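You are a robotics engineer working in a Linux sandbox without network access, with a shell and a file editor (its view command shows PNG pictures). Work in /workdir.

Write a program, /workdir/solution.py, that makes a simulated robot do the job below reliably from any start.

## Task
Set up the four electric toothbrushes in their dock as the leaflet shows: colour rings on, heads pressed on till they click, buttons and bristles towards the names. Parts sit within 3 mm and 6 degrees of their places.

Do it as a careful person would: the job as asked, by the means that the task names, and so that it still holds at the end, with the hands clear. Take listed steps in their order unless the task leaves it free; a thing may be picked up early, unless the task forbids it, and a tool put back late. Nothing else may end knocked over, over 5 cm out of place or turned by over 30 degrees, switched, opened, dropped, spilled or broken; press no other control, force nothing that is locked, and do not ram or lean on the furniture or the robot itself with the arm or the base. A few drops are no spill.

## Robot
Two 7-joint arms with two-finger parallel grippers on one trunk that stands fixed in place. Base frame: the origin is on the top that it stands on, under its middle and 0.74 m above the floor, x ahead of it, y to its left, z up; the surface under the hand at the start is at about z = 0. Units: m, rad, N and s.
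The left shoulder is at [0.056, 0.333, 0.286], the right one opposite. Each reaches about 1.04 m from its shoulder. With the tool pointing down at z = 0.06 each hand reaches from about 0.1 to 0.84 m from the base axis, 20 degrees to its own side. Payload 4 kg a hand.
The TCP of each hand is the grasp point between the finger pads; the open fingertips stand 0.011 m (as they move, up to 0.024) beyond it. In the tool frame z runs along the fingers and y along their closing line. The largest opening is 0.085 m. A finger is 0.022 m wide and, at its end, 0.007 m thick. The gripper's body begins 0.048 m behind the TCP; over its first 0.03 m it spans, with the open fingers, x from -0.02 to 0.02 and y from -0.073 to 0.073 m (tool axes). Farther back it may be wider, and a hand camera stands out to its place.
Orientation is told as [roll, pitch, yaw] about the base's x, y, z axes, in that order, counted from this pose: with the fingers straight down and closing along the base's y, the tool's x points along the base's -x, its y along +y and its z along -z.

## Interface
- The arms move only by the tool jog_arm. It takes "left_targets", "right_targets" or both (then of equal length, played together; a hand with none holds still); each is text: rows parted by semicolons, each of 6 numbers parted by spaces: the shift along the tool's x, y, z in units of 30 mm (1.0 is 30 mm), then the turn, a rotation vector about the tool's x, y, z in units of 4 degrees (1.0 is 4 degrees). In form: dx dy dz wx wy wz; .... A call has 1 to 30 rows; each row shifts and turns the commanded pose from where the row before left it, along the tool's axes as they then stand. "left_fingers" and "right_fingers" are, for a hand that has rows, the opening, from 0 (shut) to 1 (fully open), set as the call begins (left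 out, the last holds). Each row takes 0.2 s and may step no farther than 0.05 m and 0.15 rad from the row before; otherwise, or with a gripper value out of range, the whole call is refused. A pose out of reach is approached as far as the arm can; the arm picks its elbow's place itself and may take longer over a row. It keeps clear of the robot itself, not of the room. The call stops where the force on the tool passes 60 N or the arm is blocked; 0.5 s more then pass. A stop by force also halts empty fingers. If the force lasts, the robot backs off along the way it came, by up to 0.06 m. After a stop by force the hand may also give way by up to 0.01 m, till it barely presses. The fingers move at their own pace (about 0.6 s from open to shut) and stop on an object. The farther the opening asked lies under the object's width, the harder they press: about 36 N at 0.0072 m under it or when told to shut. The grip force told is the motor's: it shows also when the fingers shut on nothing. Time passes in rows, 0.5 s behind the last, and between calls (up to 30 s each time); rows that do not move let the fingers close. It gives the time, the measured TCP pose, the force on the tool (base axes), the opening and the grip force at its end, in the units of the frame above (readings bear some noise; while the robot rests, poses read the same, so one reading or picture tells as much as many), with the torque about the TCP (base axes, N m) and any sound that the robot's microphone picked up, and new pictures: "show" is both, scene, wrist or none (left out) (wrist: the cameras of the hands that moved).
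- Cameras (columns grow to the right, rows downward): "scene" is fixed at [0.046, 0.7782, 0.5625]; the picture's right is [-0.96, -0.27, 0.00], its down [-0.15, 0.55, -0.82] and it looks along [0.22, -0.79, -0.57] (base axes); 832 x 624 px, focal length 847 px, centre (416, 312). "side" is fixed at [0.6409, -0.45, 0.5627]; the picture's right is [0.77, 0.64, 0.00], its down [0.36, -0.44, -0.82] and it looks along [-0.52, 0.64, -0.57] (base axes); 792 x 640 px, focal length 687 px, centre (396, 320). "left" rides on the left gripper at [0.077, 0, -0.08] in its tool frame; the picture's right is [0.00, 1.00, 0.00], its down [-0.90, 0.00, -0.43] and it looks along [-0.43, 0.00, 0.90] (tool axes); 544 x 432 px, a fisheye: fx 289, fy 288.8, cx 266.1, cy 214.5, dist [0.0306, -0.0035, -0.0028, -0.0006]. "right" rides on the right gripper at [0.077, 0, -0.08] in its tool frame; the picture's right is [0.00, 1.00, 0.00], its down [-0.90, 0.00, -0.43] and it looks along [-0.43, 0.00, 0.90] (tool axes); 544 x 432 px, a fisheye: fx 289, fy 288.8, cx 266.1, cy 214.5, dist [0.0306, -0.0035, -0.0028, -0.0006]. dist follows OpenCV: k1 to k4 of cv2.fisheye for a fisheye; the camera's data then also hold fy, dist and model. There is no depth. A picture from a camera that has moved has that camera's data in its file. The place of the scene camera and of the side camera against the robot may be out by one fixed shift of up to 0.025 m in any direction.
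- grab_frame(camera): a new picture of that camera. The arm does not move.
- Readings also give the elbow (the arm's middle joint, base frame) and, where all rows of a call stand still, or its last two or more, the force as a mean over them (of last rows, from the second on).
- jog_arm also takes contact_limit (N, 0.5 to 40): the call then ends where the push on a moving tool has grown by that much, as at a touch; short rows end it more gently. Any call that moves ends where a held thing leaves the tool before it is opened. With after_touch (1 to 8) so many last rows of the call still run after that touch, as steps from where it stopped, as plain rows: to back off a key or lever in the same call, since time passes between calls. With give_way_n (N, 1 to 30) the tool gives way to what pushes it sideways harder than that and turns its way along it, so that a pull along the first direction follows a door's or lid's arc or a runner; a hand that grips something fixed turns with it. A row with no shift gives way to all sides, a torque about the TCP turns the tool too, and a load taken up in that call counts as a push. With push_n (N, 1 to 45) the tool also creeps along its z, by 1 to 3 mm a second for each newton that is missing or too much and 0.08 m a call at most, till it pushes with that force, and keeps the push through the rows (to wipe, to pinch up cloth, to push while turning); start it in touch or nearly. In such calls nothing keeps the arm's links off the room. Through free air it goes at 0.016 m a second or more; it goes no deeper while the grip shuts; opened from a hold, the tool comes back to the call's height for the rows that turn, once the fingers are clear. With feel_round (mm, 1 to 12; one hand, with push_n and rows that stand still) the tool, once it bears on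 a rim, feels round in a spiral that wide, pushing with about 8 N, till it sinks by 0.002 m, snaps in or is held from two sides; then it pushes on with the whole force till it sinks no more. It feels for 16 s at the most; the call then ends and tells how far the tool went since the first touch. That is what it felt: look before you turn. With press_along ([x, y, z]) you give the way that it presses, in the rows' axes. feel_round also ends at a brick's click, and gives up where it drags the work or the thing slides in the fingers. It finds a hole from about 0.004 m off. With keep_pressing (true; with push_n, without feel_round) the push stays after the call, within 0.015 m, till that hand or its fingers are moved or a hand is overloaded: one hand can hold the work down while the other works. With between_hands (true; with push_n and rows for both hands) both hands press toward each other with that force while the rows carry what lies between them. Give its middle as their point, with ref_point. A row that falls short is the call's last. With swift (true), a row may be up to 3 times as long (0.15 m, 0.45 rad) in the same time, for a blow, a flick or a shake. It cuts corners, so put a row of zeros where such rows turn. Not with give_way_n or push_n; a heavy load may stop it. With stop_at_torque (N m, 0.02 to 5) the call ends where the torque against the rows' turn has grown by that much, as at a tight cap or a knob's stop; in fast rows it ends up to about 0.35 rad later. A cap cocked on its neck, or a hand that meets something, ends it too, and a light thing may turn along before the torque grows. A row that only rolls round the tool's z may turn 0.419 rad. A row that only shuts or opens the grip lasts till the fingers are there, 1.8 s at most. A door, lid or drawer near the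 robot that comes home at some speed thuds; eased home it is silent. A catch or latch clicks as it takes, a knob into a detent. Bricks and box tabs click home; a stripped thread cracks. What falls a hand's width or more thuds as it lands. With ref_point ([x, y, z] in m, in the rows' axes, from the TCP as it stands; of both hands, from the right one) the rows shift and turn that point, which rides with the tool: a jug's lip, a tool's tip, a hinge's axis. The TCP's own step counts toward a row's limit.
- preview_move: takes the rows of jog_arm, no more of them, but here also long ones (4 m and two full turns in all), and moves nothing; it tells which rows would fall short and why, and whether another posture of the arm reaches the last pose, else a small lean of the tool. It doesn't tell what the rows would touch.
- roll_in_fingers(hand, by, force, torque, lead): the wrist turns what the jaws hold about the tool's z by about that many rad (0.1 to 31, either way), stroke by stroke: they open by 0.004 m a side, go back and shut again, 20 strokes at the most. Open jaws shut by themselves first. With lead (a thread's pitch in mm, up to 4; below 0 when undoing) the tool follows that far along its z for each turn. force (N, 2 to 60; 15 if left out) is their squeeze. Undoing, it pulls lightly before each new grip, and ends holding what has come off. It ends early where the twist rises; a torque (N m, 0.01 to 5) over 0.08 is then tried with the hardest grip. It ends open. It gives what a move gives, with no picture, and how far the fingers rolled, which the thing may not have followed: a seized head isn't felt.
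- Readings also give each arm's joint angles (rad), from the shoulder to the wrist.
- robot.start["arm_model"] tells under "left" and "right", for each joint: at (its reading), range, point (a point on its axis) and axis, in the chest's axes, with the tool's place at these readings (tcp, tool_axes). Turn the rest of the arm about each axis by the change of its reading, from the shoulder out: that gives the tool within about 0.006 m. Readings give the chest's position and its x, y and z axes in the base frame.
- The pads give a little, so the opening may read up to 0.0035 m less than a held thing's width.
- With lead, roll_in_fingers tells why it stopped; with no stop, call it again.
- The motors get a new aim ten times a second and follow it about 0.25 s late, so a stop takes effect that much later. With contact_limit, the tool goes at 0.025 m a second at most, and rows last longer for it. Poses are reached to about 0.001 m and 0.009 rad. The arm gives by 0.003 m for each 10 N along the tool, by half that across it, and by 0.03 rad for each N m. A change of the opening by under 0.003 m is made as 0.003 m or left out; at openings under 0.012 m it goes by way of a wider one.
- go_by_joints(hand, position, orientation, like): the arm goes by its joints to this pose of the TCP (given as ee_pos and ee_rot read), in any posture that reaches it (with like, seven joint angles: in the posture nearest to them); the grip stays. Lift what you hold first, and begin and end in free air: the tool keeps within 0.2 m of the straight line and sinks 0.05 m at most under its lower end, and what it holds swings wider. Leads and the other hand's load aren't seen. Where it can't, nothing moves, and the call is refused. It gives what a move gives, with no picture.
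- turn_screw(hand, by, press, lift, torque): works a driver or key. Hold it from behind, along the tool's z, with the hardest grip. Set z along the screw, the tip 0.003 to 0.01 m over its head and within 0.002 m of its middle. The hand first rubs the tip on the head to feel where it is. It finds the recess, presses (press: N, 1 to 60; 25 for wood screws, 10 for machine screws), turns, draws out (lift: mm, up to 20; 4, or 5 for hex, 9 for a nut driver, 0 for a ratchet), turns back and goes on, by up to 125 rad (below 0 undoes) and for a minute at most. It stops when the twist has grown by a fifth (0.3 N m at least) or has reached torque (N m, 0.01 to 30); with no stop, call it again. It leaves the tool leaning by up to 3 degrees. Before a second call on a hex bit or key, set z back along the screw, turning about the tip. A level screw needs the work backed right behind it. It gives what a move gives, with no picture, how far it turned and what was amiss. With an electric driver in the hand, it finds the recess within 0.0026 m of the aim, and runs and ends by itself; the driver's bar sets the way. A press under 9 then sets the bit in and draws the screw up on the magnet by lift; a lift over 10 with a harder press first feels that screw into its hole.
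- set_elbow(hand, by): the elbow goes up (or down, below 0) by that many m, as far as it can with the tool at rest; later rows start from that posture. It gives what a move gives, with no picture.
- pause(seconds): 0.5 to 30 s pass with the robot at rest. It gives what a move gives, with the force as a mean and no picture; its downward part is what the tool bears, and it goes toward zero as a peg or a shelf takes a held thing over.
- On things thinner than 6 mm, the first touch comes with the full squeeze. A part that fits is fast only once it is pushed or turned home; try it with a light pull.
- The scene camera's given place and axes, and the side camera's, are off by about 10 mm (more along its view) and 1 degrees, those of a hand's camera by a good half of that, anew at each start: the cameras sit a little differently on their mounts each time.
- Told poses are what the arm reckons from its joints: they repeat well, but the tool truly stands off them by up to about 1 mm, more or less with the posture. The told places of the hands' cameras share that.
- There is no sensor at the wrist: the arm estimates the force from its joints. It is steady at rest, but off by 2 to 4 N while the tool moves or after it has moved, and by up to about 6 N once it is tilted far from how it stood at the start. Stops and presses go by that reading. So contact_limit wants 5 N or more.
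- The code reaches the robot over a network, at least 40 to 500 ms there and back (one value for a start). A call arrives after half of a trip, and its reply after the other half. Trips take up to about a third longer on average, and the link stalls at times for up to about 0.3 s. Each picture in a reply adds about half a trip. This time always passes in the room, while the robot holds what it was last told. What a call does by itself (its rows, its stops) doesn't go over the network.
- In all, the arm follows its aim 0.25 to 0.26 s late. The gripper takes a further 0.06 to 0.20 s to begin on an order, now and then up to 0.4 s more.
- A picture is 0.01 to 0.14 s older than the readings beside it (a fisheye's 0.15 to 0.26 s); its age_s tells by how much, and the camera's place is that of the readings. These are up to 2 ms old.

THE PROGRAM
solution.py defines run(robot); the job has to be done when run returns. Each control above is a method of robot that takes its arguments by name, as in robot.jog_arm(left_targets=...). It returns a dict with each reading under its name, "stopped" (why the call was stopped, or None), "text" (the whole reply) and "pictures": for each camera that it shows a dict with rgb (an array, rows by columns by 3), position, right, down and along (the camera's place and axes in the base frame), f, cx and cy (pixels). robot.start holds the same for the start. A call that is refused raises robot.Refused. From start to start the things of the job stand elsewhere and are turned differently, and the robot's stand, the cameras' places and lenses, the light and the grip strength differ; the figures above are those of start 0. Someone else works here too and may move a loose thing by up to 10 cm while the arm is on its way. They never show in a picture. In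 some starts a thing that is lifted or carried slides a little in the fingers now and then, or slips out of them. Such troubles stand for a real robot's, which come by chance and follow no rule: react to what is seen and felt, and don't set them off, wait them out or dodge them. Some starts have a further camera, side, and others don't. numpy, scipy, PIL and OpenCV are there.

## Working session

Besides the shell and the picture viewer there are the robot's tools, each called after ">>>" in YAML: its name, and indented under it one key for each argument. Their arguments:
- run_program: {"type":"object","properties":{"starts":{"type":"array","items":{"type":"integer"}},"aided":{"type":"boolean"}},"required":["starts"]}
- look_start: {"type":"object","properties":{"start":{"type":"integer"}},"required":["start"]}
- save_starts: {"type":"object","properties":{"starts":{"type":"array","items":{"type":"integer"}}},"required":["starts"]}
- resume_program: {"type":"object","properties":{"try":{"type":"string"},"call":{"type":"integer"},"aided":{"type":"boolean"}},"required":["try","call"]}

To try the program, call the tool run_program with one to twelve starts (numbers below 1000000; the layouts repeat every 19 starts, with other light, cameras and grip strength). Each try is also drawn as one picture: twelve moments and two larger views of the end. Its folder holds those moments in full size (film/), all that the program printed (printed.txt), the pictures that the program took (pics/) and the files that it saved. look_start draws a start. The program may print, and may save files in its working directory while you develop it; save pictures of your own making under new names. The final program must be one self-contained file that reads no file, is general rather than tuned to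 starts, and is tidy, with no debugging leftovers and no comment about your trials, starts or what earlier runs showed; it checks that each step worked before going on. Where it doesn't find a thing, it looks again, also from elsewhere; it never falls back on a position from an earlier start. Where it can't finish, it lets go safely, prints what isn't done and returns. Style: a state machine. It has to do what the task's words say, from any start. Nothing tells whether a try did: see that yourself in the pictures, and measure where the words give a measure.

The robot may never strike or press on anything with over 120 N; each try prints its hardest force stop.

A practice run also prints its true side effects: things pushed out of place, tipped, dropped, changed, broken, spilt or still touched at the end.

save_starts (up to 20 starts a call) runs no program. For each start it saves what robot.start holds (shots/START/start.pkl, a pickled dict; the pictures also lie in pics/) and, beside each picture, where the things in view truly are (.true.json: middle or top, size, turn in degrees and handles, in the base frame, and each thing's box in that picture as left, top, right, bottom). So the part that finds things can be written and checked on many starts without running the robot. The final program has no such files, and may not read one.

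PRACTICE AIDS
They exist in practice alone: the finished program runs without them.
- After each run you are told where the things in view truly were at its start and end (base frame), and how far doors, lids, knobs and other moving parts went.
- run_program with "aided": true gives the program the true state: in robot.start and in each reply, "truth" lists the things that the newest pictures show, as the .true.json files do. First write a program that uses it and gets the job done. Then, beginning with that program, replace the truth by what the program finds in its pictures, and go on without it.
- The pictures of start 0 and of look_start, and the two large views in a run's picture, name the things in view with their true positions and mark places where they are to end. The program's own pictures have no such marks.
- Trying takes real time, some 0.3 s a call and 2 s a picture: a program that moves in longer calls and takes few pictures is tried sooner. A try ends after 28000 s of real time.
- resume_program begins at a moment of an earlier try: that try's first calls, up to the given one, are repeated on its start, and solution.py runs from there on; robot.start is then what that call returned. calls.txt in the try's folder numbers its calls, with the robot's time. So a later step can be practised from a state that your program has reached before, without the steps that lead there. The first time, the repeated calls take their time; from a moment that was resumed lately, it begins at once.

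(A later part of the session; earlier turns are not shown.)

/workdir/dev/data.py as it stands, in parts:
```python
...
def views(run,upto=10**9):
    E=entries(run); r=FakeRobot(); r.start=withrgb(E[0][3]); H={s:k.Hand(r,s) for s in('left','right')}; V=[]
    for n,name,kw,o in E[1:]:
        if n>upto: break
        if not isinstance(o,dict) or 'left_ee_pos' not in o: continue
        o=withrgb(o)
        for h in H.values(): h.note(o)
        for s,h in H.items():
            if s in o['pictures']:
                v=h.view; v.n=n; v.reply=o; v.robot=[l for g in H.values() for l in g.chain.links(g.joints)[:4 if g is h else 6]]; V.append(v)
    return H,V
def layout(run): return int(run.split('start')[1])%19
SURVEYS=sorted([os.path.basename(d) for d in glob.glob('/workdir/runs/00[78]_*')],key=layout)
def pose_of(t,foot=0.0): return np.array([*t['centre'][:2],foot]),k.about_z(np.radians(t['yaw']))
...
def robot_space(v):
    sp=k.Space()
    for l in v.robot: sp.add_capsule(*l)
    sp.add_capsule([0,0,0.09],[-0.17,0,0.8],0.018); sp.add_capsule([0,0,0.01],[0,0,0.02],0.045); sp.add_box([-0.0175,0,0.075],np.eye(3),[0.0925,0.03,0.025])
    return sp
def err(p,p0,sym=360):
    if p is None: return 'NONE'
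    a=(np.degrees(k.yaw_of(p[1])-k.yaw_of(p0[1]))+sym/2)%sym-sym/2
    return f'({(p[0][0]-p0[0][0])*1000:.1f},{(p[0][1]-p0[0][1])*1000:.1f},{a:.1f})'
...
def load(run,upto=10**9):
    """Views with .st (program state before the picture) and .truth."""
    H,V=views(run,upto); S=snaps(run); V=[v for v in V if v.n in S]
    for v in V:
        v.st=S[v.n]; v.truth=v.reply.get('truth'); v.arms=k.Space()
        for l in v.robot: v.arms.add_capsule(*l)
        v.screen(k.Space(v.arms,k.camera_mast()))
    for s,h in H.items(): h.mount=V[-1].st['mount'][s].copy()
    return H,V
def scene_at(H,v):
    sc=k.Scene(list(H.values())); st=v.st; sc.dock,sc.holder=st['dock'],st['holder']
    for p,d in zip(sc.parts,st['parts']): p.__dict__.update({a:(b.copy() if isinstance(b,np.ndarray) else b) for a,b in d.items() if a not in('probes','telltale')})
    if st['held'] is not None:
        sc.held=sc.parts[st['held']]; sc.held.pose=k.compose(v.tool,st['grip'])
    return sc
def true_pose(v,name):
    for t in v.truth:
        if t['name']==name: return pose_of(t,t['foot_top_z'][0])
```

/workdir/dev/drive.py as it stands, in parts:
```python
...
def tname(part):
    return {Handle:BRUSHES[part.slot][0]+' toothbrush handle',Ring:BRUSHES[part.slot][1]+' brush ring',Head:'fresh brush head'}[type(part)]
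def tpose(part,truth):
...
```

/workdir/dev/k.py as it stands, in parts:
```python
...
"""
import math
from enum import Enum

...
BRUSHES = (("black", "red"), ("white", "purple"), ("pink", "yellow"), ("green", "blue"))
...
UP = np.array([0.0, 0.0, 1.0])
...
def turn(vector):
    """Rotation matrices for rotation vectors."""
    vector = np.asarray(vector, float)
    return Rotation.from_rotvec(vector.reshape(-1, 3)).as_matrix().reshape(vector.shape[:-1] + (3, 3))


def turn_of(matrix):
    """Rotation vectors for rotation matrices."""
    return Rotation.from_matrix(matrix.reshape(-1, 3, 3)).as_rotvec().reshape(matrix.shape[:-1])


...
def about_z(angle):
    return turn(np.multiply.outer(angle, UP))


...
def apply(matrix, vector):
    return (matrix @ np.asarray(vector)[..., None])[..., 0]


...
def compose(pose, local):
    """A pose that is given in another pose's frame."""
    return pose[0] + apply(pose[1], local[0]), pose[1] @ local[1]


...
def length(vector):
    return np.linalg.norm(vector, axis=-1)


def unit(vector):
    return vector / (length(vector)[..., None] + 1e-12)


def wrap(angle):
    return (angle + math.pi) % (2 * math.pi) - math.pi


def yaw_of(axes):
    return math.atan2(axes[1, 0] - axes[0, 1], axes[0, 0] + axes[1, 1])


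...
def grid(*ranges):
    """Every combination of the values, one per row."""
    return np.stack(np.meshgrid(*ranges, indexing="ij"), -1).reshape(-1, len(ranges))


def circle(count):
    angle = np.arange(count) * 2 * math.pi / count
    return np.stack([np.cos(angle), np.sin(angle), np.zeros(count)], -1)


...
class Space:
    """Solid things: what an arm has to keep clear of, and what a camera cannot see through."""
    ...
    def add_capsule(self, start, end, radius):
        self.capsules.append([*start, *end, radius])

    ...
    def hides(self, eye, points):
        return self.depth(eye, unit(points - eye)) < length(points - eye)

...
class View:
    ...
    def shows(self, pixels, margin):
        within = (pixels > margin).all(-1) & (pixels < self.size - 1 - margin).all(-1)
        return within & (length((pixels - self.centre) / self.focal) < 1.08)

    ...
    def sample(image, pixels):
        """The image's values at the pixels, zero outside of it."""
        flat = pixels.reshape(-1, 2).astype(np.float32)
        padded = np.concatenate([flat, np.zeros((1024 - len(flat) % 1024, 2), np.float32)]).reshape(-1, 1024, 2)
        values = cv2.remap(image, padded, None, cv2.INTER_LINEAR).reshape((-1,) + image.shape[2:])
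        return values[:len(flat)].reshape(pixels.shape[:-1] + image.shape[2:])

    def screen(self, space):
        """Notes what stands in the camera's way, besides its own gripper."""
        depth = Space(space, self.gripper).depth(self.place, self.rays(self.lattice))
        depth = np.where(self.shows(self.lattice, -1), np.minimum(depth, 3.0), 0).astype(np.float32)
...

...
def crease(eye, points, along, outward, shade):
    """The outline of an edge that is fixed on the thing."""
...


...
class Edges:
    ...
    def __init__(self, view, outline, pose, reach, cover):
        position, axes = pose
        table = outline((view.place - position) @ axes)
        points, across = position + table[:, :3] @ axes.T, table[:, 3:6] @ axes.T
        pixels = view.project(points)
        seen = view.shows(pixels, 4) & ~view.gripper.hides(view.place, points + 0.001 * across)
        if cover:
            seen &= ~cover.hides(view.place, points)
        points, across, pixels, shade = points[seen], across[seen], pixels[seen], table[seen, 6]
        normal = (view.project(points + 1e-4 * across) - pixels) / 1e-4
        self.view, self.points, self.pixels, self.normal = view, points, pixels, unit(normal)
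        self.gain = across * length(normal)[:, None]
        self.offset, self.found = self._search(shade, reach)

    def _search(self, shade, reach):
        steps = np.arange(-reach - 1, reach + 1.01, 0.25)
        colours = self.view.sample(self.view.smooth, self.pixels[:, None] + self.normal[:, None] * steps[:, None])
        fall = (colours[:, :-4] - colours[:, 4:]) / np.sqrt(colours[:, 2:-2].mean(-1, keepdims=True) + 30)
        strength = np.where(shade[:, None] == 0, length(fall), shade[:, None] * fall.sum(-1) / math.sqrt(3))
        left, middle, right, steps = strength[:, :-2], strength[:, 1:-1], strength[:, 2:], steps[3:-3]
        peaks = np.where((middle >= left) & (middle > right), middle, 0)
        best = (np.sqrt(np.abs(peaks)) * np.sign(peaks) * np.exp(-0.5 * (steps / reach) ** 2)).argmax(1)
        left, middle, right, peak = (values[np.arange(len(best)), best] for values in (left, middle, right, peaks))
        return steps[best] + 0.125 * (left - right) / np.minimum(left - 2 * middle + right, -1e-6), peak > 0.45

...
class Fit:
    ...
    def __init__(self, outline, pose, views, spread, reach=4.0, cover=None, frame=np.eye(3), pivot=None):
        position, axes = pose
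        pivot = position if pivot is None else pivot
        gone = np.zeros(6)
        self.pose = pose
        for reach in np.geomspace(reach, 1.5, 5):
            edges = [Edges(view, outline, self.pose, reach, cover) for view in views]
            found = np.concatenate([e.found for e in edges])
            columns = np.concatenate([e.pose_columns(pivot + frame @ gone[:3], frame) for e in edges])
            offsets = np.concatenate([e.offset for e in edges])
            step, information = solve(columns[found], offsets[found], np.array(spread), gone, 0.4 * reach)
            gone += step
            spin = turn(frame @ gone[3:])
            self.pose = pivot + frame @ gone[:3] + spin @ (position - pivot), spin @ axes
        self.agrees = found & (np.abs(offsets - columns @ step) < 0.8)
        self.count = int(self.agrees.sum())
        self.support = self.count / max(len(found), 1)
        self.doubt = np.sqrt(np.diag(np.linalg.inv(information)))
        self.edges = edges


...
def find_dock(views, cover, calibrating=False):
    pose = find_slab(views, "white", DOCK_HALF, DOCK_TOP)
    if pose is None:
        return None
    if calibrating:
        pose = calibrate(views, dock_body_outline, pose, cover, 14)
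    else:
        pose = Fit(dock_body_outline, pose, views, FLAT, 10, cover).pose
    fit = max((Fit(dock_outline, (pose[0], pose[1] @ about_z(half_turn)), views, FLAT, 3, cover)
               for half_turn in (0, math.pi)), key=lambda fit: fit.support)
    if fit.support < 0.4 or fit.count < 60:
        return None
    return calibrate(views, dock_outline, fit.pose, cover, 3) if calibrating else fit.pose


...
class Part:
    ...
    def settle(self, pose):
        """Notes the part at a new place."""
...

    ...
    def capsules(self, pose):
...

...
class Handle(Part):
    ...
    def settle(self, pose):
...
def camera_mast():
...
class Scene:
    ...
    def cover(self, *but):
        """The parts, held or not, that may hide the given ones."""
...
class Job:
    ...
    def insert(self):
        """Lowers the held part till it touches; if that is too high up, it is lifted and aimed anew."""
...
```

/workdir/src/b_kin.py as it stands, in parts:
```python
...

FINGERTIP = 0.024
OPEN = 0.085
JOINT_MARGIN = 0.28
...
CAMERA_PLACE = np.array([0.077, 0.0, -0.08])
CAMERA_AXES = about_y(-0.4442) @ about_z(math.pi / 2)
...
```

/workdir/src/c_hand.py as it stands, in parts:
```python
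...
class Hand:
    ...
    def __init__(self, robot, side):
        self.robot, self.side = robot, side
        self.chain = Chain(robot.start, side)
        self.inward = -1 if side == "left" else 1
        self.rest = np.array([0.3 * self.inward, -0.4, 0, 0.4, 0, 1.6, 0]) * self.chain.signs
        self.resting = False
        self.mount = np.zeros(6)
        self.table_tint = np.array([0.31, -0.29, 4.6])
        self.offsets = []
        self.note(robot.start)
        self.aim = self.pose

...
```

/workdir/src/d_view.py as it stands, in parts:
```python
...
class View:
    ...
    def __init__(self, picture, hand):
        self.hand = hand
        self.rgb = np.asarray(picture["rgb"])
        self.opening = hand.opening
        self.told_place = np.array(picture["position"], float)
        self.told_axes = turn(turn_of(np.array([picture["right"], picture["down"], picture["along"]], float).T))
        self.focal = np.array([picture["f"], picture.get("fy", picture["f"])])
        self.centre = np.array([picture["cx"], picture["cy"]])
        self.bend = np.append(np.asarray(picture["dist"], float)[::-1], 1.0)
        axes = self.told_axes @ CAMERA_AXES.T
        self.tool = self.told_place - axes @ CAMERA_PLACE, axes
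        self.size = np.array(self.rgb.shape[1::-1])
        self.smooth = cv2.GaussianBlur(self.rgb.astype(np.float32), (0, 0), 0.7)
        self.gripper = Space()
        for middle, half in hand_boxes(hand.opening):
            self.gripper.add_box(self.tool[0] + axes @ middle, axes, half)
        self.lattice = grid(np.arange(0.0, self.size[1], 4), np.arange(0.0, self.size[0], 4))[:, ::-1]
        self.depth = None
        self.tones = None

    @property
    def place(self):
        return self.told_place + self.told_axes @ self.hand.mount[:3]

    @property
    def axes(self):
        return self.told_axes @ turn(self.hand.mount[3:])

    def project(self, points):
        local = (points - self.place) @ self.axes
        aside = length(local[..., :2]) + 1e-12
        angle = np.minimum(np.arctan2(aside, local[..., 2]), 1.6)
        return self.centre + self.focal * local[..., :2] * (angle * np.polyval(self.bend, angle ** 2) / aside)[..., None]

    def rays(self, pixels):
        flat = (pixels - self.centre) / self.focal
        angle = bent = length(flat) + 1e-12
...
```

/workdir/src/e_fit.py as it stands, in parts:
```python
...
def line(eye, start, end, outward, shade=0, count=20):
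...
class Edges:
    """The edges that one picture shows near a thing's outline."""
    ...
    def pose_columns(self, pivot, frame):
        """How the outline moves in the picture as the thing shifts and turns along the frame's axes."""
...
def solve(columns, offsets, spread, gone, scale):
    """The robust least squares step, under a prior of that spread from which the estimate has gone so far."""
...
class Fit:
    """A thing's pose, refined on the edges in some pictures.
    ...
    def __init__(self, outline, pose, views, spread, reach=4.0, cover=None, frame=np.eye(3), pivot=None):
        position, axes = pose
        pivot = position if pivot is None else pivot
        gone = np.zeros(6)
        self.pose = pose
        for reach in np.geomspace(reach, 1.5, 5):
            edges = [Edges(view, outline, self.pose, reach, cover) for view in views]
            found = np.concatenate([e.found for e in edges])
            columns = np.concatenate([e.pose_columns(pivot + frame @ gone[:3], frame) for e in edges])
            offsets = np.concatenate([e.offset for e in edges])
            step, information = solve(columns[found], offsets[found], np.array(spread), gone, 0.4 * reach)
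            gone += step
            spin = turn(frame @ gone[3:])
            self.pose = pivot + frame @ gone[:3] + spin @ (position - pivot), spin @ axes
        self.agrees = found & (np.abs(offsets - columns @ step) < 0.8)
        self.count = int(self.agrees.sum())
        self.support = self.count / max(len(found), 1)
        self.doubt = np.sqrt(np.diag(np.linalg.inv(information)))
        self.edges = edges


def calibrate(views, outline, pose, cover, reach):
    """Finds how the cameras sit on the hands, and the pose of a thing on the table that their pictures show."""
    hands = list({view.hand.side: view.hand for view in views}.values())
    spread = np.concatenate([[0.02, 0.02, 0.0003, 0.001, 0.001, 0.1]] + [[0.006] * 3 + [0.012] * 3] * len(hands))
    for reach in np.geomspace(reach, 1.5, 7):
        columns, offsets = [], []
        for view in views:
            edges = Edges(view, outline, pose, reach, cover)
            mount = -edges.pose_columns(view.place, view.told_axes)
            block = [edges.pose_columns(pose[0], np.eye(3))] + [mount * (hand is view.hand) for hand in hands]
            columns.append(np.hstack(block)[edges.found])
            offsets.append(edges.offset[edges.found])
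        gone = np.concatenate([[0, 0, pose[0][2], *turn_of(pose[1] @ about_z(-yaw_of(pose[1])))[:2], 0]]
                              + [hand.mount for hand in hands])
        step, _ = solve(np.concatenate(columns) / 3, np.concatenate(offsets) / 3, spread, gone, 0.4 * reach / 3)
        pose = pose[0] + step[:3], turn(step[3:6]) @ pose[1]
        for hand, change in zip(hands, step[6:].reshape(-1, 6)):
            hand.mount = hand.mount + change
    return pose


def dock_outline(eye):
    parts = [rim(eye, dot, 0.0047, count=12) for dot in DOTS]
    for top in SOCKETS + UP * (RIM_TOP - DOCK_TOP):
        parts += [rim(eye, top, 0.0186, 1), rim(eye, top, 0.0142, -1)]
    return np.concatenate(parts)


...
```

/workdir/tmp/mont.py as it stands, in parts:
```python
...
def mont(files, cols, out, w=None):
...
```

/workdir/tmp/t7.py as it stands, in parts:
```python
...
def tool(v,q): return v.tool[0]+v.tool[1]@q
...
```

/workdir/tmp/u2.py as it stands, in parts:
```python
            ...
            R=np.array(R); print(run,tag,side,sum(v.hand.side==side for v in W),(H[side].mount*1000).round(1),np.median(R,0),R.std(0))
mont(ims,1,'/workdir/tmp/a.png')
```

```bash
cd /workdir; python3 - <<'E'
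import re
p='src/d_view.py'; s=open(p).read()
s=s.replace('''    @property
    def place(self):
        return self.told_place + self.told_axes @ self.hand.mount[:3]

    @property
    def axes(self):
        return self.told_axes @ turn(self.hand.mount[3:])
''','''    @property
    def place(self):
        shift, spin = self.hand.mount
        return self.tool[0] + self.tool[1] @ (OPEN_TIP + shift + spin @ (CAMERA_PLACE - OPEN_TIP))

    @property
    def axes(self):
        return self.tool[1] @ self.hand.mount[1] @ CAMERA_AXES
''')
s=s.replace('''        self.told_place = np.array(picture["position"], float)
        self.told_axes = turn(turn_of(np.array([picture["right"], picture["down"], picture["along"]], float).T))
''','')
s=s.replace('''        axes = self.told_axes @ CAMERA_AXES.T
        self.tool = self.told_place - axes @ CAMERA_PLACE, axes
''','''        axes = turn(turn_of(np.array([picture["right"], picture["down"], picture["along"]]).T @ CAMERA_AXES.T))
        self.tool = picture["position"] - axes @ CAMERA_PLACE, axes
''')
open(p,'w').write(s)
p='src/c_hand.py'; s=open(p).read()
s=s.replace("self.mount = np.zeros(6)","self.mount = np.zeros(3), np.eye(3)")
open(p,'w').write(s)
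p='src/b_kin.py'; s=open(p).read()
s=s.replace("FINGERTIP = 0.024\n","FINGERTIP, OPEN_TIP = 0.024, np.array([0.0, 0.0, 0.011])\n")
open(p,'w').write(s)
p='src/e_fit.py'; s=open(p).read()
a=s.index('def calibrate('); b=s.index('def dock_outline')
s=s[:a]+'''def sight_fingers(hand, views):
    """Finds how the camera is shifted on the hand, from where its pictures show the open fingertips."""
    shifts = []
    for view in views:
        if view.hand is hand:
            fit = Fit(finger_outline, view.tool, [view], (0.006,) * 3 + (0.012,) * 3, 18, None, view.tool[1],
                      compose(view.tool, (OPEN_TIP, np.eye(3)))[0])
            shifts.append(fit.change[:3])
    hand.mount = hand.mount[0] - np.median(shifts, 0), hand.mount[1]


def calibrate(views, outline, pose, reach):
    """Finds how the cameras are turned about the fingertips, and the pose of a thing that they show on the table."""
    hands = list({view.hand.side: view.hand for view in views}.values())
    spread = np.array([0.02, 0.02, 0.0005, 0.001, 0.001, 0.1] + [0.012] * 3 * len(hands))
    for reach in np.geomspace(reach, 1.5, 7):
        columns, offsets = [], []
        for view in views:
            edges = Edges(view, outline, pose, reach, None)
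            mount = -edges.pose_columns(*compose(view.tool, (OPEN_TIP, np.eye(3))))[:, 3:]
            block = [edges.pose_columns(pose[0], np.eye(3))] + [mount * (hand is view.hand) for hand in hands]
            columns.append(np.hstack(block)[edges.found])
            offsets.append(edges.offset[edges.found])
        gone = np.concatenate([[0, 0, pose[0][2], *turn_of(pose[1] @ about_z(-yaw_of(pose[1])))[:2], 0]]
                              + [turn_of(hand.mount[1]) for hand in hands])
        step, _ = solve(np.concatenate(columns) / 3, np.concatenate(offsets) / 3, spread, gone, 0.4 * reach / 3)
        pose = pose[0] + step[:3], turn(step[3:6]) @ pose[1]
        for hand, change in zip(hands, step[6:].reshape(-1, 3)):
            hand.mount = hand.mount[0], turn(change) @ hand.mount[1]
    return pose


def finger_outline(eye):
    """The end and the far side of each open finger's pad."""
    corners = [OPEN_TIP + (-0.011, side * 0.0426, 0) for side in (1, -1)]
    return np.concatenate([line(eye, corner + (0.004, 0, 0), corner + (0.017, 0, 0), UP, -1, 10) for corner in corners]
                          + [line(eye, corner - 0.005 * UP, corner - 0.02 * UP, (-1, 0, 0), -1, 10) for corner in corners])


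'''+s[b:]
s=s.replace("        self.edges = edges\n","        self.edges, self.change = edges, gone\n")
open(p,'w').write(s)
E
grep -n "gripper" src/*.py
```

```text
src/b_kin.py:13:    """The gripper as spheres (x, y, z, radius) in the tool's frame, safety margins included."""
src/b_kin.py:27:    """What the hand's camera sees of the gripper, as boxes (middle, half size) in the tool's frame."""
src/c_hand.py:4:    """One arm with its gripper and camera."""
src/d_view.py:40:        self.gripper = Space()
src/d_view.py:42:            self.gripper.add_box(self.tool[0] + axes @ middle, axes, half)
src/d_view.py:88:        """Notes what stands in the camera's way, besides its own gripper."""
src/d_view.py:89:        depth = Space(space, self.gripper).depth(self.place, self.rays(self.lattice))
src/e_fit.py:48:        seen = view.shows(pixels, 4) & ~view.gripper.hides(view.place, points + 0.001 * across)
```

```bash
cd /workdir; python3 - <<'E'
p='src/e_fit.py'; s=open(p).read()
s=s.replace('''        seen = view.shows(pixels, 4) & ~view.gripper.hides(view.place, points + 0.001 * across)
''','''        seen = view.shows(pixels, 4)
        if outline is not finger_outline:
            seen &= ~view.gripper.hides(view.place, points + 0.001 * across)
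''')
a=s.index('def sight_fingers('); b=s.index('def calibrate(')
s=s[:a]+'''def sight_fingers(views):
    """Finds how a camera is shifted on its hand, from where its pictures show the open fingertips."""
    view = copy.copy(views[0])
    view.smooth = np.median([each.smooth for each in views], 0)
    tips, axes = compose(view.tool, (OPEN_TIP, np.eye(3)))
    guesses = grid([-0.005, 0, 0.005], [-0.005, 0, 0.005], [0])
    fits = [Fit(finger_outline, (view.tool[0] + axes @ guess, axes), [view], (0.008,) * 3 + (0.012,) * 3, 9, None,
                axes, tips + axes @ guess) for guess in guesses]
    best = np.argmax([fit.strength for fit in fits])
    view.hand.mount = view.hand.mount[0] - guesses[best] - fits[best].change[:3], view.hand.mount[1]
    return fits[best]


'''+s[b:]
s=s.replace("        self.offset, self.found = self._search(shade, reach)\n","        self.offset, self.strength = self._search(shade, reach)\n        self.found = self.strength > 0.45\n")
s=s.replace("-1e-6), peak > 0.45","-1e-6), peak")
s=s.replace("        self.count = int(self.agrees.sum())\n","        self.count = int(self.agrees.sum())\n        self.strength = np.concatenate([e.strength for e in edges]) @ self.agrees\n")
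open(p,'w').write(s)
p='src/a_head.py'; s=open(p).read()
s=s.replace("import math\n","import copy\nimport math\n")
open(p,'w').write(s)
p='src/f_find.py'; s=open(p).read()
s=s.replace("calibrate(views, dock_body_outline, pose, cover, 14)","calibrate(views, dock_body_outline, pose, 14)").replace("calibrate(views, dock_outline, fit.pose, cover, 3)","calibrate(views, dock_outline, fit.pose, 3)")
open(p,'w').write(s)
p='dev/data.py'; s=open(p).read()
s=s.replace('''    for s,h in H.items(): h.mount=V[-1].st['mount'][s].copy()
''','''    for s,h in H.items():
        m=V[-1].st['mount'][s]
        if isinstance(m,tuple): h.mount=m
    if not isinstance(m,tuple): recal(H,[v for v in V if v.st['state']=='SURVEY'][:12])
''')
s+='''
def recal(H,S):
    for h in H.values(): h.mount=np.zeros(3),np.eye(3); k.sight_fingers([v for v in S if v.hand is h])
    return k.find_dock(S,None,True)
def survey_views(run):
    H,V=views(run); V=V[:12] if len(V)<40 else V
    for v in V:
        v.arms=k.Space()
        for l in v.robot: v.arms.add_capsule(*l)
        v.screen(k.Space(v.arms,k.camera_mast()))
    return H,V
'''
open(p,'w').write(s)
E
cat src/*.py > dev/k.py; cat tmp/t15.py | head -30
cat > tmp/u4.py <<'E'
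from old import *
np.set_printoptions(precision=1,suppress=True,linewidth=200)
ims=[]
for run in SURVEYS:
    H,V=views(run)
    for v in V:
        v.arms=robot_space(v); v.screen(v.arms)
    T=shot_truth(layout(run)); D=pose_of(T['toothbrush dock'])
    out=[]
    for h in H.values():
        f=sight_fingers([v for v in V if v.hand is h and v.opening>0.08]); out.append(f'{h.mount[0]*1000} rot{f.change[3:]*1000} s{f.support:.2f}')
    d=find_dock(V,None,True)
    print(run,len(V),*out,[turn_of(h.mount[1])*1000 for h in H.values()],err(d,D),f'{d[0][2]*1000:.1f}')
E
python3 tmp/u4.py
```

```text
from old import *
import time,k,drive
for run in SURVEYS[int(sys.argv[1])::2]:
    H,V=views(run); T=shot_truth(layout(run)); t=time.time()
    sc=Scene(list(H.values()))
    for v in V:
        v.arms=Space()
        for l in v.robot: v.arms.add_capsule(*l)
        v.screen(Space(v.arms,sc.screens))
    ok=sc.chart(V); spots=sc.spots(V); t1=time.time()-t
    truth=[x for n,x in T.items() if n!='heads']+T['heads']; o=f'{layout(run)} {ok} n{len(spots)} '
    oc=sc._candidates; rec=[]
    def c(*a):
        r=oc(*a); rec.extend(x[0] for x in r); return r
    sc._candidates=c
    for p in sc.parts:
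        rec.clear(); sc.locate(p,V,spots); rec.sort(reverse=True); rec+=[0,0]
        if isinstance(p,Handle) and not p.lost:
            for v in V:
                if p.yaw_doubt>1: sc.measure(p,v)
        o+=drive.short(p)+('LOST' if p.lost else drive.perr(p,truth))+f'{rec[0]:.2f}/{rec[1]:.2f}'.replace('0.','.')+(f'd{np.degrees(p.yaw_doubt):.0f} ' if isinstance(p,Handle) and not p.lost else ' ')
    print(o,f'{t1:.0f} {time.time()-t:.0f}s',flush=True)
007_start0 12 [-5.2 -2.9  8.2] rot[  9.7  -0.7 -10.7] s1.00 [-0.2  2.1 -3.4] rot[0.2 0.6 1.1] s1.00 [array([-9.3,  3.1, 11.3]), array([-2.9, -4.7, -2.6])] (-0.8,-0.8,0.6) -0.0
008_start20 12 [-2.1  1.5 -6.1] rot[ 0.8 -0.4 -1.2] s1.00 [-4.3  3.3 -0.4] rot[-4.9  0.5  5.2] s1.00 [array([-4.6, -8.4, -5.2]), array([-4. , -8.9, -8.4])] (-0.3,0.9,-0.6) 0.1
007_start2 12 [-2.8  1.1  6.8] rot[-2.8 -0.1  2.1] s1.00 [-0.6 -6.3  4.9] rot[ 7.7 -0.3 -7.2] s1.00 [array([ 4.5,  0.2, -6.7]), array([-9.7, -4.6,  7.2])] (2.3,-0.1,-0.1) -0.3
008_start22 12 [-5.6  2.5  4.5] rot[-3.3 -0.9  4.2] s0.97 [ 1.3 -4.7  0.7] rot[-4.  -2.1  4. ] s1.00 [array([ -6.9,   3.4, -12.6]), array([ 3.3, -2.4, -2.2])] (-0.0,-0.7,-0.3) -0.1
008_start23 12 [-4.4 -3.7  6.7] rot[ 5.2 -0.7 -5.9] s1.00 [-7.2 -1.3  8.5] rot[ 5.5 -0.8 -5.1] s1.00 [array([ -5.6, -12.1,   2.2]), array([-7.8,  6. ,  4.2])] (0.6,0.1,-0.2) -0.0
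008_start24 12 [-6.6 -4.  -4.5] rot[-8.5 -0.8  8. ] s1.00 [ 1.5  3.7 -5.1] rot[-6.   1.2  5.6] s1.00 [array([ 10.4, -13.3,  -5. ]), array([ 5.3, -1.9, -4. ])] (1.4,0.1,0.1) -0.2
008_start25 12 [-1.9 -1.6 -6. ] rot[ 5.4 -0.9 -3. ] s1.00 [-7.   3.8  8.7] rot[-2.5  0.7  3.4] s1.00 [array([-14. ,  -2.4,  -8.4]), array([-0.5,  8.7, -5.8])] (0.5,0.4,0.1) -0.1
008_start26 12 [ 3.9 -0.5  2. ] rot[ 1.2 -0.  -1.3] s1.00 [-6.5  1.7  9.6] rot[-9.2  1.2  7.7] s1.00 [array([-4.8, -0.4,  1.6]), array([ 6. , -5.4, -9.3])] (-0.4,-1.4,-0.5) -0.2
008_start27 12 [-4.1 -4.4  3.5] rot[-4.4  1.2  4.7] s0.97 [ 0.1 -2.1 -3.7] rot[-0.5  0.5  1. ] s1.00 [array([ 7.5, -6.8,  1. ]), array([-3.7,  3. ,  1. ])] (-0.1,-0.1,-0.2) -0.1
008_start28 12 [-4.4 -4.1  5.7] rot[ 2.   0.5 -2. ] s1.00 [-3.1 -4.8  3.9] rot[-5.7 -0.5  4.2] s1.00 [array([ 1. ,  8.4, -2. ]), array([ 3. , -1.4, -7. ])] (-0.1,-0.3,0.1) -0.1
008_start29 12 [-0.   5.7 -0.1] rot[ 6.5 -0.6 -7.9] s1.00 [-5.7  7.8 -2.4] rot[1.  1.5 0.5] s1.00 [array([-3.5,  7.7,  7.3]), array([-15. ,  -8.3,  -1.2])] (1.4,1.4,-0.3) -0.2
008_start30 12 [-1.4 -0.8  6.9] rot[ 2.1 -1.2 -4.2] s1.00 [ 2.8 -0.3  6.8] rot[ 7.4  0.5 -6.1] s0.97 [array([-1.7,  8.4,  5.4]), array([ 1.4, 12.1,  4.4])] (-1.1,-0.5,-0.3) 0.0
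008_start31 12 [-0.8  0.9 -9.9] rot[-1.9  0.1  0.5] s1.00 [0.  5.4 1.9] rot[ 5.3  0.1 -4.1] s1.00 [array([ 6. , -6.4,  6.8]), array([-8.3,  9.1,  4.5])] (0.7,-0.1,0.2) -0.4
007_start13 12 [-1.2  2.6 -1.7] rot[-2.9  1.3  5. ] s1.00 [-1.5 -4.8 -1.9] rot[ 2.7 -0.5 -3.4] s1.00 [array([ 0.4, -3.1, -2.8]), array([-3.5,  5.7, -0.1])] (-0.6,0.2,0.1) -0.0
008_start33 12 [ 4.6 -5.4 -3.8] rot[-3.8  0.8  3.4] s1.00 [ 0.1  4.5 -9.4] rot[ 8.3  0.7 -8.2] s1.00 [array([ 4.7, -3. ,  2.5]), array([-12.9,  -3.1,   7.5])] (0.1,-0.8,-0.4) -0.3
```

```bash
cd /workdir; cat > tmp/u5.py <<'E'
from old import *
np.set_printoptions(precision=2,suppress=True,linewidth=200)
def cal6(views,pose,covers=None,reach=3):
    hands=list({v.hand.side:v.hand for v in views}.values()); m0=[h.mount[0].copy() for h in hands]
    spread=np.array([0.02,0.02,0.0001,0.0005,0.0005,0.1]+([0.01]*3+[0.012]*3)*len(hands))
    for reach in np.geomspace(reach,1.5,6):
        C,O=[],[]
        for v in views:
            e=Edges(v,dock_outline,pose,reach,covers and covers[id(v)]); m=-e.pose_columns(*compose(v.tool,(OPEN_TIP,np.eye(3))))
            C.append(np.hstack([e.pose_columns(pose[0],np.eye(3))]+[m*(h is v.hand) for h in hands])[e.found]); O.append(e.offset[e.found])
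        gone=np.concatenate([[0,0,pose[0][2],*turn_of(pose[1]@about_z(-yaw_of(pose[1])))[:2],0]]+[[*(h.mount[0]-a),*turn_of(h.mount[1])] for h,a in zip(hands,m0)])
        st,_=solve(np.concatenate(C)/3,np.concatenate(O)/3,spread,gone,0.4*reach/3)
        pose=pose[0]+st[:3],turn(st[3:6])@pose[1]
        for h,c in zip(hands,st[6:].reshape(-1,6)): h.mount=h.mount[0]+c[:3],turn(c[3:])@h.mount[1]
    return pose,[(h.mount[0]-a)*1000 for h,a in zip(hands,m0)]
if __name__=='__main__':
  R=[]
  for run in SURVEYS:
    H,V=views(run)
    for v in V: v.arms=robot_space(v); v.screen(v.arms)
    d=recal(H,V); d,ch=cal6(V,d); R+=ch
    if len(R)<5:
        v=V[3]; r=v.reply; s=v.hand.side; ax=Rotation.from_euler('xyz',r[s+'_ee_rot']).as_matrix()@TOOL_DOWN
        print([(((np.array(v.reply['pictures'][v.hand.side]['position'])-v.reply[v.hand.side+'_ee_pos'])@v.tool[1])*1000) for v in V[::3]])
  R=np.array(R); print(R.mean(0),R.std(0))
  for run in ['012_start9','012_start2']:
    H,V=load(run); D=next(p for v in V if (p:=true_pose(v,'toothbrush dock')))
    W=[v for v in V if v.st['state']=='SURVEY' or length(v.place-D[0])<0.5]; covers={id(v):scene_at(H,v).cover() for v in W}
    r0={s:turn_of(h.mount[1])*1000 for s,h in H.items()}
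    d,ch=cal6(W,V[-1].st['dock'],covers,4); print(run,[v.hand.side for v in W][0],ch,{s:turn_of(h.mount[1])*1000-r0[s] for s,h in H.items()})
E
python3 tmp/u5.py
```

```text
[array([ 77.08,   0.31, -79.12]), array([ 76.7 ,   0.15, -79.31]), array([ 77.51,   0.48, -80.1 ]), array([ 76.26,  -0.28, -79.91])]
[array([ 77.79,  -0.33, -80.26]), array([ 75.89,   0.67, -80.18]), array([ 76.63,  -0.03, -79.02]), array([ 77.31,  -0.19, -79.2 ])]
[ 0.21  0.74 -1.71] [1.5  1.04 1.72]
012_start9 right [array([-0.22, -0.07, -0.46]), array([ 0.57,  0.4 , -1.9 ])] {'left': array([ 1.08, -0.77,  0.18]), 'right': array([0.27, 0.82, 0.03])}
012_start2 right [array([ 0.36,  0.12, -1.  ]), array([ 1.82,  0.01, -3.  ])] {'left': array([-0.17, -2.64,  0.3 ]), 'right': array([ 0.29, -1.1 ,  1.32])}
```

```bash
cd /workdir; sed -i 's/corners = \[OPEN_TIP + (-0.011, side \* 0.0426, 0) for side in (1, -1)\]/corners = [np.array([-0.0112, side * 0.0433, 0.0107]) for side in (1, -1)]/' src/e_fit.py; cat src/*.py > dev/k.py; python3 tmp/u5.py | tail -3
cat > tmp/u6.py <<'E'
from old import *
import pickle
np.set_printoptions(precision=1,suppress=True,linewidth=200)
names=[b[0]+' toothbrush handle' for b in BRUSHES]
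R=[]
def rows(run,V,truth_of,covers):
    for v in V:
        for s,nm in enumerate(names):
            P=truth_of(v,nm)
            if P is None: continue
            eye=(v.place-P[0])@P[1]; az=math.degrees(math.atan2(eye[0],-eye[1])); dist=length(eye-0.065*UP); el=math.degrees(math.asin((eye[2]-0.065)/dist))
            if abs(az)>110 or dist>0.5: continue
            h=Handle(s); h.settle(P); h.yaw_doubt=0.2
            f=Fit(h.outline,P,[v],(0.002,0.002,0.0005,0.003,0.003,0.2),3,covers(v,s),np.eye(3),P[0]+0.055*UP)
            if f.count<20: continue
            R.append((run,v.n,s,az,el,dist,math.degrees(wrap(yaw_of(f.pose[1])-yaw_of(P[1]))),math.degrees(f.doubt[5]),f.support,*((f.pose[0]-P[0])*1000)))
for run in SURVEYS:
    H,V=views(run); T=shot_truth(layout(run))
    for v in V: v.arms=robot_space(v); v.screen(v.arms)
    recal(H,V)
    def cov(v,s):
        sp=Space(v.arms)
        for j,nm in enumerate(names):
            if j!=s:
                for c in Handle(j).capsules(pose_of(T[nm])): sp.add_capsule(*c)
        return sp
    rows(run,V,lambda v,nm:pose_of(T[nm]),cov)
for run in ['012_start9','012_start2']:
    H,V=load(run)
    def tp(v,nm):
        t=[t for t in v.truth if t['name']==nm and t['tilt']<2]
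        return pose_of(t[0],t[0]['foot_top_z'][0]) if t else None
    def cov(v,s):
        sp=Space(v.arms)
        for j,nm in enumerate(names):
            if j!=s and tp(v,nm):
                for c in Handle(j).capsules(tp(v,nm)): sp.add_capsule(*c)
        return sp
    rows(run,V,tp,cov)
pickle.dump(R,open('/workdir/tmp/R.pkl','wb'))
import matplotlib; matplotlib.use('Agg'); import matplotlib.pyplot as plt
A=np.array([r[2:] for r in R]); fig,ax=plt.subplots(2,2,figsize=(13,8))
for s in range(4):
    a=A[(A[:,0]==s)&(A[:,5]<5)]; x=ax.flat[s]; c=x.scatter(a[:,1],a[:,4],c=a[:,3],s=60/a[:,5]**2+4,vmin=0.1,vmax=0.5,cmap='jet'); x.set_title(names[s]); x.grid(); x.set_ylim(-12,12)
plt.colorbar(c); plt.tight_layout(); plt.savefig('/workdir/tmp/a.png')
E
python3 tmp/u6.py
```

```text
[-0.9   0.75  0.01] [1.48 1.   1.71]
012_start9 right [array([-1.47, -0.08,  1.4 ]), array([-0.49,  0.35, -0.1 ])] {'left': array([ 0.87,  1.32, -0.1 ]), 'right': array([0.14, 3.23, 0.18])}
012_start2 right [array([-0.91,  0.24,  0.72]), array([ 0.65, -0.02, -1.39])] {'left': array([-0.6 , -0.53,  0.09]), 'right': array([0.54, 1.1 , 1.81])}Traceback (most recent call last):
  File "/workdir/tmp/u6.py", line 41, in <module>
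    import matplotlib; matplotlib.use('Agg'); import matplotlib.pyplot as plt
    ^^^^^^^^^^^^^^^^^
ModuleNotFoundError: No module named 'matplotlib'
```

```bash
cd /workdir; sed -i 's/\[-0.0112, side \* 0.0433, 0.0107\]/[-0.0114, side * 0.0433, 0.0105]/' src/e_fit.py; cat src/*.py > dev/k.py
cat >> tmp/mont.py <<'E'
def scatter(x,y,c,r,xl,yl,title='',size=(640,380),dx=30,dy=2):
    im=np.full((size[1],size[0],3),255,np.uint8); X=lambda v:int((v-xl[0])/(xl[1]-xl[0])*size[0]); Y=lambda v:int((yl[1]-v)/(yl[1]-yl[0])*size[1])
    for g in np.arange(np.ceil(xl[0]/dx)*dx,xl[1],dx): cv2.line(im,(X(g),0),(X(g),size[1]),(200,200,200) if abs(g)>1e-9 else (0,0,0)); cv2.putText(im,f'{g:g}',(X(g),size[1]-3),0,0.4,(0,0,0))
    for g in np.arange(np.ceil(yl[0]/dy)*dy,yl[1],dy): cv2.line(im,(0,Y(g)),(size[0],Y(g)),(200,200,200) if abs(g)>1e-9 else (0,0,0)); cv2.putText(im,f'{g:g}',(0,Y(g)),0,0.4,(0,0,0))
    col=cv2.applyColorMap((np.clip(c,0,1)*255).astype(np.uint8)[:,None],cv2.COLORMAP_JET)[:,0]
    for a,b,k,q in zip(x,np.clip(y,yl[0]*0.98,yl[1]*0.98),col,r): cv2.circle(im,(X(a),Y(b)),int(q),k.tolist(),-1)
    cv2.putText(im,title,(30,15),0,0.5,(0,0,0)); return im
E
cat > tmp/u7.py <<'E'
import pickle,numpy as np,sys; sys.path.insert(0,'/workdir/tmp')
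from mont import *
R=pickle.load(open('/workdir/tmp/R.pkl','rb')); A=np.array([r[2:] for r in R]); ims=[]
for s in range(4):
    a=A[(A[:,0]==s)&(A[:,5]<5)]; ims.append(scatter(a[:,1],a[:,4],(a[:,3]-0.1)/0.4,np.clip(5/a[:,5],2,6),(-110,110),(-12,12),f'handle {s}: yaw error vs azimuth; blue near, red far'))
mont(ims,2,'/workdir/tmp/a.png')
E
python3 tmp/u7.py
```

```text
(no output)
```

View /workdir/tmp/a.png

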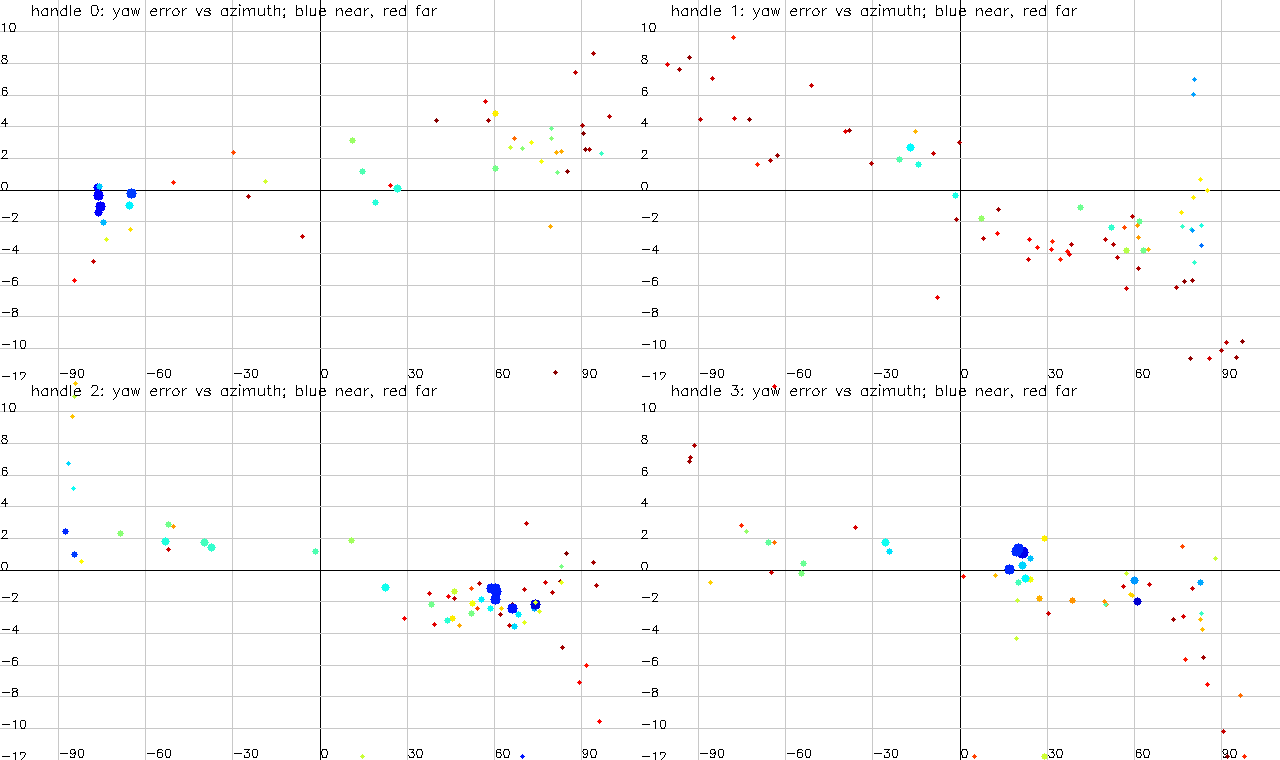

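```bash
cd /workdir; cat > tmp/u8.py <<'E'
from old import *
import pickle
np.set_printoptions(precision=1,suppress=True,linewidth=200)
names=[b[0]+' toothbrush handle' for b in BRUSHES]
cases=[]
def collect(run,V,truth_of):
    for v in V:
        for s,nm in enumerate(names):
            P=truth_of(v,nm)
            if P is None: continue
            eye=(v.place-P[0])@P[1]; az=math.degrees(math.atan2(eye[0],-eye[1])); dist=length(eye-0.065*UP); el=math.degrees(math.asin((eye[2]-0.065)/dist))
            if abs(az)>100 or dist>0.47: continue
            sp=Space(v.arms)
            for j,n2 in enumerate(names):
                if j!=s and truth_of(v,n2):
                    for c in Handle(j).capsules(truth_of(v,n2)): sp.add_capsule(*c)
            cases.append((v,s,P,az,el,dist,sp,run)); v.smooth=None; v.depth=None; v.reply=None
def build():
    for run in SURVEYS:
        H,V=views(run); T=shot_truth(layout(run))
        for v in V: v.arms=robot_space(v); v.screen(v.arms)
        recal(H,V); collect(run,V,lambda v,nm:pose_of(T[nm]))
        for h in H.values(): h.view=None; h.robot=None
    for run in sys.argv[1:]:
        H,V=load(run)
        def tp(v,nm):
            t=[t for t in v.truth if t['name']==nm and t['tilt']<2]
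            return pose_of(t[0],t[0]['foot_top_z'][0]) if t else None
        collect(run,V,tp)
        for h in H.values(): h.view=None; h.robot=None
    pickle.dump(cases,open('/workdir/tmp/cases.pkl','wb')); print(len(cases))
if __name__=='__main__': build()
E
python3 tmp/u8.py 012_start9 012_start2
cat > tmp/u9.py <<'E'
from old import *
import pickle
np.set_printoptions(precision=1,suppress=True,linewidth=200)
cases=pickle.load(open('/workdir/tmp/cases.pkl','rb'))
def mk(g):
    def _search(self, shade, reach):
        steps = np.arange(-reach - 1, reach + 1.01, 0.25)
        colours = self.view.sample(self.view.smooth, self.pixels[:, None] + self.normal[:, None] * steps[:, None])
        fall = colours[:, :-4] - colours[:, 4:]
        strength = np.where(shade[:, None] == 0, length(fall), shade[:, None] * fall.sum(-1) / math.sqrt(3))
        left, middle, right, steps = strength[:, :-2], strength[:, 1:-1], strength[:, 2:], steps[3:-3]
        lvl=colours[:,3:-3].mean(-1)/255+0.002
        peaks = np.where((middle >= left) & (middle > right), middle, 0)*lvl**(1/g-1)/g/np.sqrt(255*lvl**(1/g)+30)
        best = (np.sqrt(np.abs(peaks)) * np.sign(peaks) * np.exp(-0.5 * (steps / reach) ** 2)).argmax(1)
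        left, middle, right, peak = (values[np.arange(len(best)), best] for values in (left, middle, right, peaks))
        return steps[best] + 0.125 * (left - right) / np.minimum(left - 2 * middle + right, -1e-6), peak
    return _search
def mkpanel(strip,ang):
    def po(eye):
        spokes = apply(about_z(np.linspace(-ang, ang, 8)), FRONT)
        around = np.cross(UP, spokes)
        heights = np.linspace(PANEL_FOOT + 0.004, PANEL_TOP - 0.004, 14)
        edges = [crease(eye, 0.0136 * spokes[i] + np.outer(heights, UP), UP, around[i], 0) for i in (0, -1)]
        edges += [crease(eye, 0.0136 * spokes[1:-1] + UP * z, around[1:-1], UP, 0) for z in (PANEL_FOOT, PANEL_TOP)]
        table = np.concatenate(edges + [rim(eye, BUTTON, BUTTON_RADIUS, count=10, facing=FRONT)])
        facing=unit(table[:, :2]) @ unit(eye[:2]-table[:,:2]).T; facing=np.diag(facing)
        return table[(facing>0.3)&(0.0135*(1-np.sqrt(1-facing**2))>strip*length(eye-table[:,:3]))]
    return po
def test(g,strip,ang,plot=False,sig=0.7):
    k.Edges._search=mk(g); k.panel_outline=mkpanel(strip,ang); R=[]
    for v,s,P,az,el,dist,sp,run in cases:
        v.smooth=cv2.GaussianBlur((255*(v.rgb/np.float32(255))**g).astype(np.float32),(0,0),sig)
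        h=Handle(s); h.settle(P); h.yaw_doubt=0.2
        f=Fit(h.outline,P,[v],(0.002,0.002,0.0005,0.003,0.003,0.2),3,sp,np.eye(3),P[0]+0.055*UP); v.smooth=None
        if f.count>=20 and f.doubt[5]<0.08: R.append((s,az,el,dist,math.degrees(wrap(yaw_of(f.pose[1])-yaw_of(P[1]))),math.degrees(f.doubt[5]),f.support))
    A=np.array(R); o=f'g{g} strip{strip} ang{ang}: '
    for s in range(4):
        for lo,hi in((0,0.33),(0.33,0.5)):
            a=A[(A[:,0]==s)&(A[:,3]>lo)&(A[:,3]<hi)&(np.abs(A[:,1])<80)]; e=a[:,4]*np.sign(a[:,1]); o+=f'{np.median(e):+.1f}/{np.median(np.abs(e)):.1f} '
        o+='| '
    print(o,len(A),flush=True)
    if plot:
        from mont import scatter
        mont([scatter(a[:,1],a[:,4],(a[:,3]-0.1)/0.4,np.clip(5/a[:,5],2,6),(-110,110),(-12,12),f'handle {s}') for s in range(4) for a in [A[A[:,0]==s]]],2,'/workdir/tmp/a.png')
    return A
if __name__=='__main__':
  for g in (1,1.5,2.2):
    for strip in (0.003,0.009): test(g,strip,0.68)
E
python3 tmp/u9.py
```

```text
243
g1 strip0.003 ang0.68: +0.3/0.7 +0.8/1.8 | -1.6/1.6 -2.3/2.5 | -1.6/1.6 -1.8/1.8 | -0.5/1.1 -1.7/1.7 |  188
g1 strip0.009 ang0.68: +0.4/0.8 +0.6/1.5 | -1.5/1.5 -2.4/2.4 | -1.5/1.5 -1.8/1.8 | -0.6/1.2 -1.6/1.7 |  166
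g1.5 strip0.003 ang0.68: -0.4/0.8 -0.1/0.8 | -1.0/1.0 -1.7/1.9 | -1.3/1.3 -1.4/1.4 | -0.4/1.1 -1.2/1.4 |  189
g1.5 strip0.009 ang0.68: -0.5/0.8 -0.1/0.9 | -1.4/1.4 -1.8/1.8 | -1.2/1.2 -1.3/1.3 | -0.2/1.0 -1.2/1.4 |  167
g2.2 strip0.003 ang0.68: -0.9/1.4 -1.2/1.7 | -0.7/0.8 -1.0/1.2 | -0.9/1.1 -0.5/0.7 | +0.0/1.0 -1.0/1.2 |  189
g2.2 strip0.009 ang0.68: -0.9/1.2 -1.4/1.6 | -0.7/0.8 -1.1/1.3 | -0.9/1.0 -0.3/0.6 | +0.0/0.9 -0.9/1.1 |  168
```

```bash
cd /workdir; python3 - <<'E'
import sys; sys.path.insert(0,'/workdir/tmp')
from u9 import *
for g,st,a in ((2.2,0.003,0.66),(2.2,0.003,0.645),(2.0,0.003,0.655)): test(g,st,a)
A=test(2.2,0.005,0.655,True)
for lo,hi in ((0,1.2),(1.2,1.6),(1.6,2),(2,3),(3,5)):
    a=A[(A[:,5]>lo)&(A[:,5]<=hi)]; print(lo,hi,len(a),np.percentile(np.abs(a[:,4]),[50,90,100]))
E
```

```text
g2.2 strip0.003 ang0.66: +0.0/0.6 +0.0/0.7 | -0.0/0.5 +0.2/0.6 | +0.1/0.5 +0.7/0.9 | +1.0/1.0 -0.1/1.3 |  190
g2.2 strip0.003 ang0.645: +0.9/0.9 +0.8/0.9 | +0.7/0.7 +0.9/1.1 | +0.8/1.0 +1.3/1.3 | +1.8/1.8 +0.8/1.9 |  188
g2.0 strip0.003 ang0.655: +0.4/0.5 +0.1/0.7 | +0.2/0.5 +0.3/0.6 | +0.3/0.5 +0.8/0.8 | +1.1/1.1 +0.1/1.6 |  189
g2.2 strip0.005 ang0.655: +0.3/0.4 +0.1/0.5 | +0.1/0.3 +0.4/0.8 | +0.5/0.6 +0.9/1.0 | +1.2/1.2 +0.3/1.5 |  181
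0 1.2 29 [0.6 2.9 3.5]
1.2 1.6 43 [ 0.5  2.  16.3]
1.6 2 41 [0.7 1.5 2.3]
2 3 46 [ 1.5  4.4 17.5]
3 5 22 [ 2.4  5.4 11.8]
```

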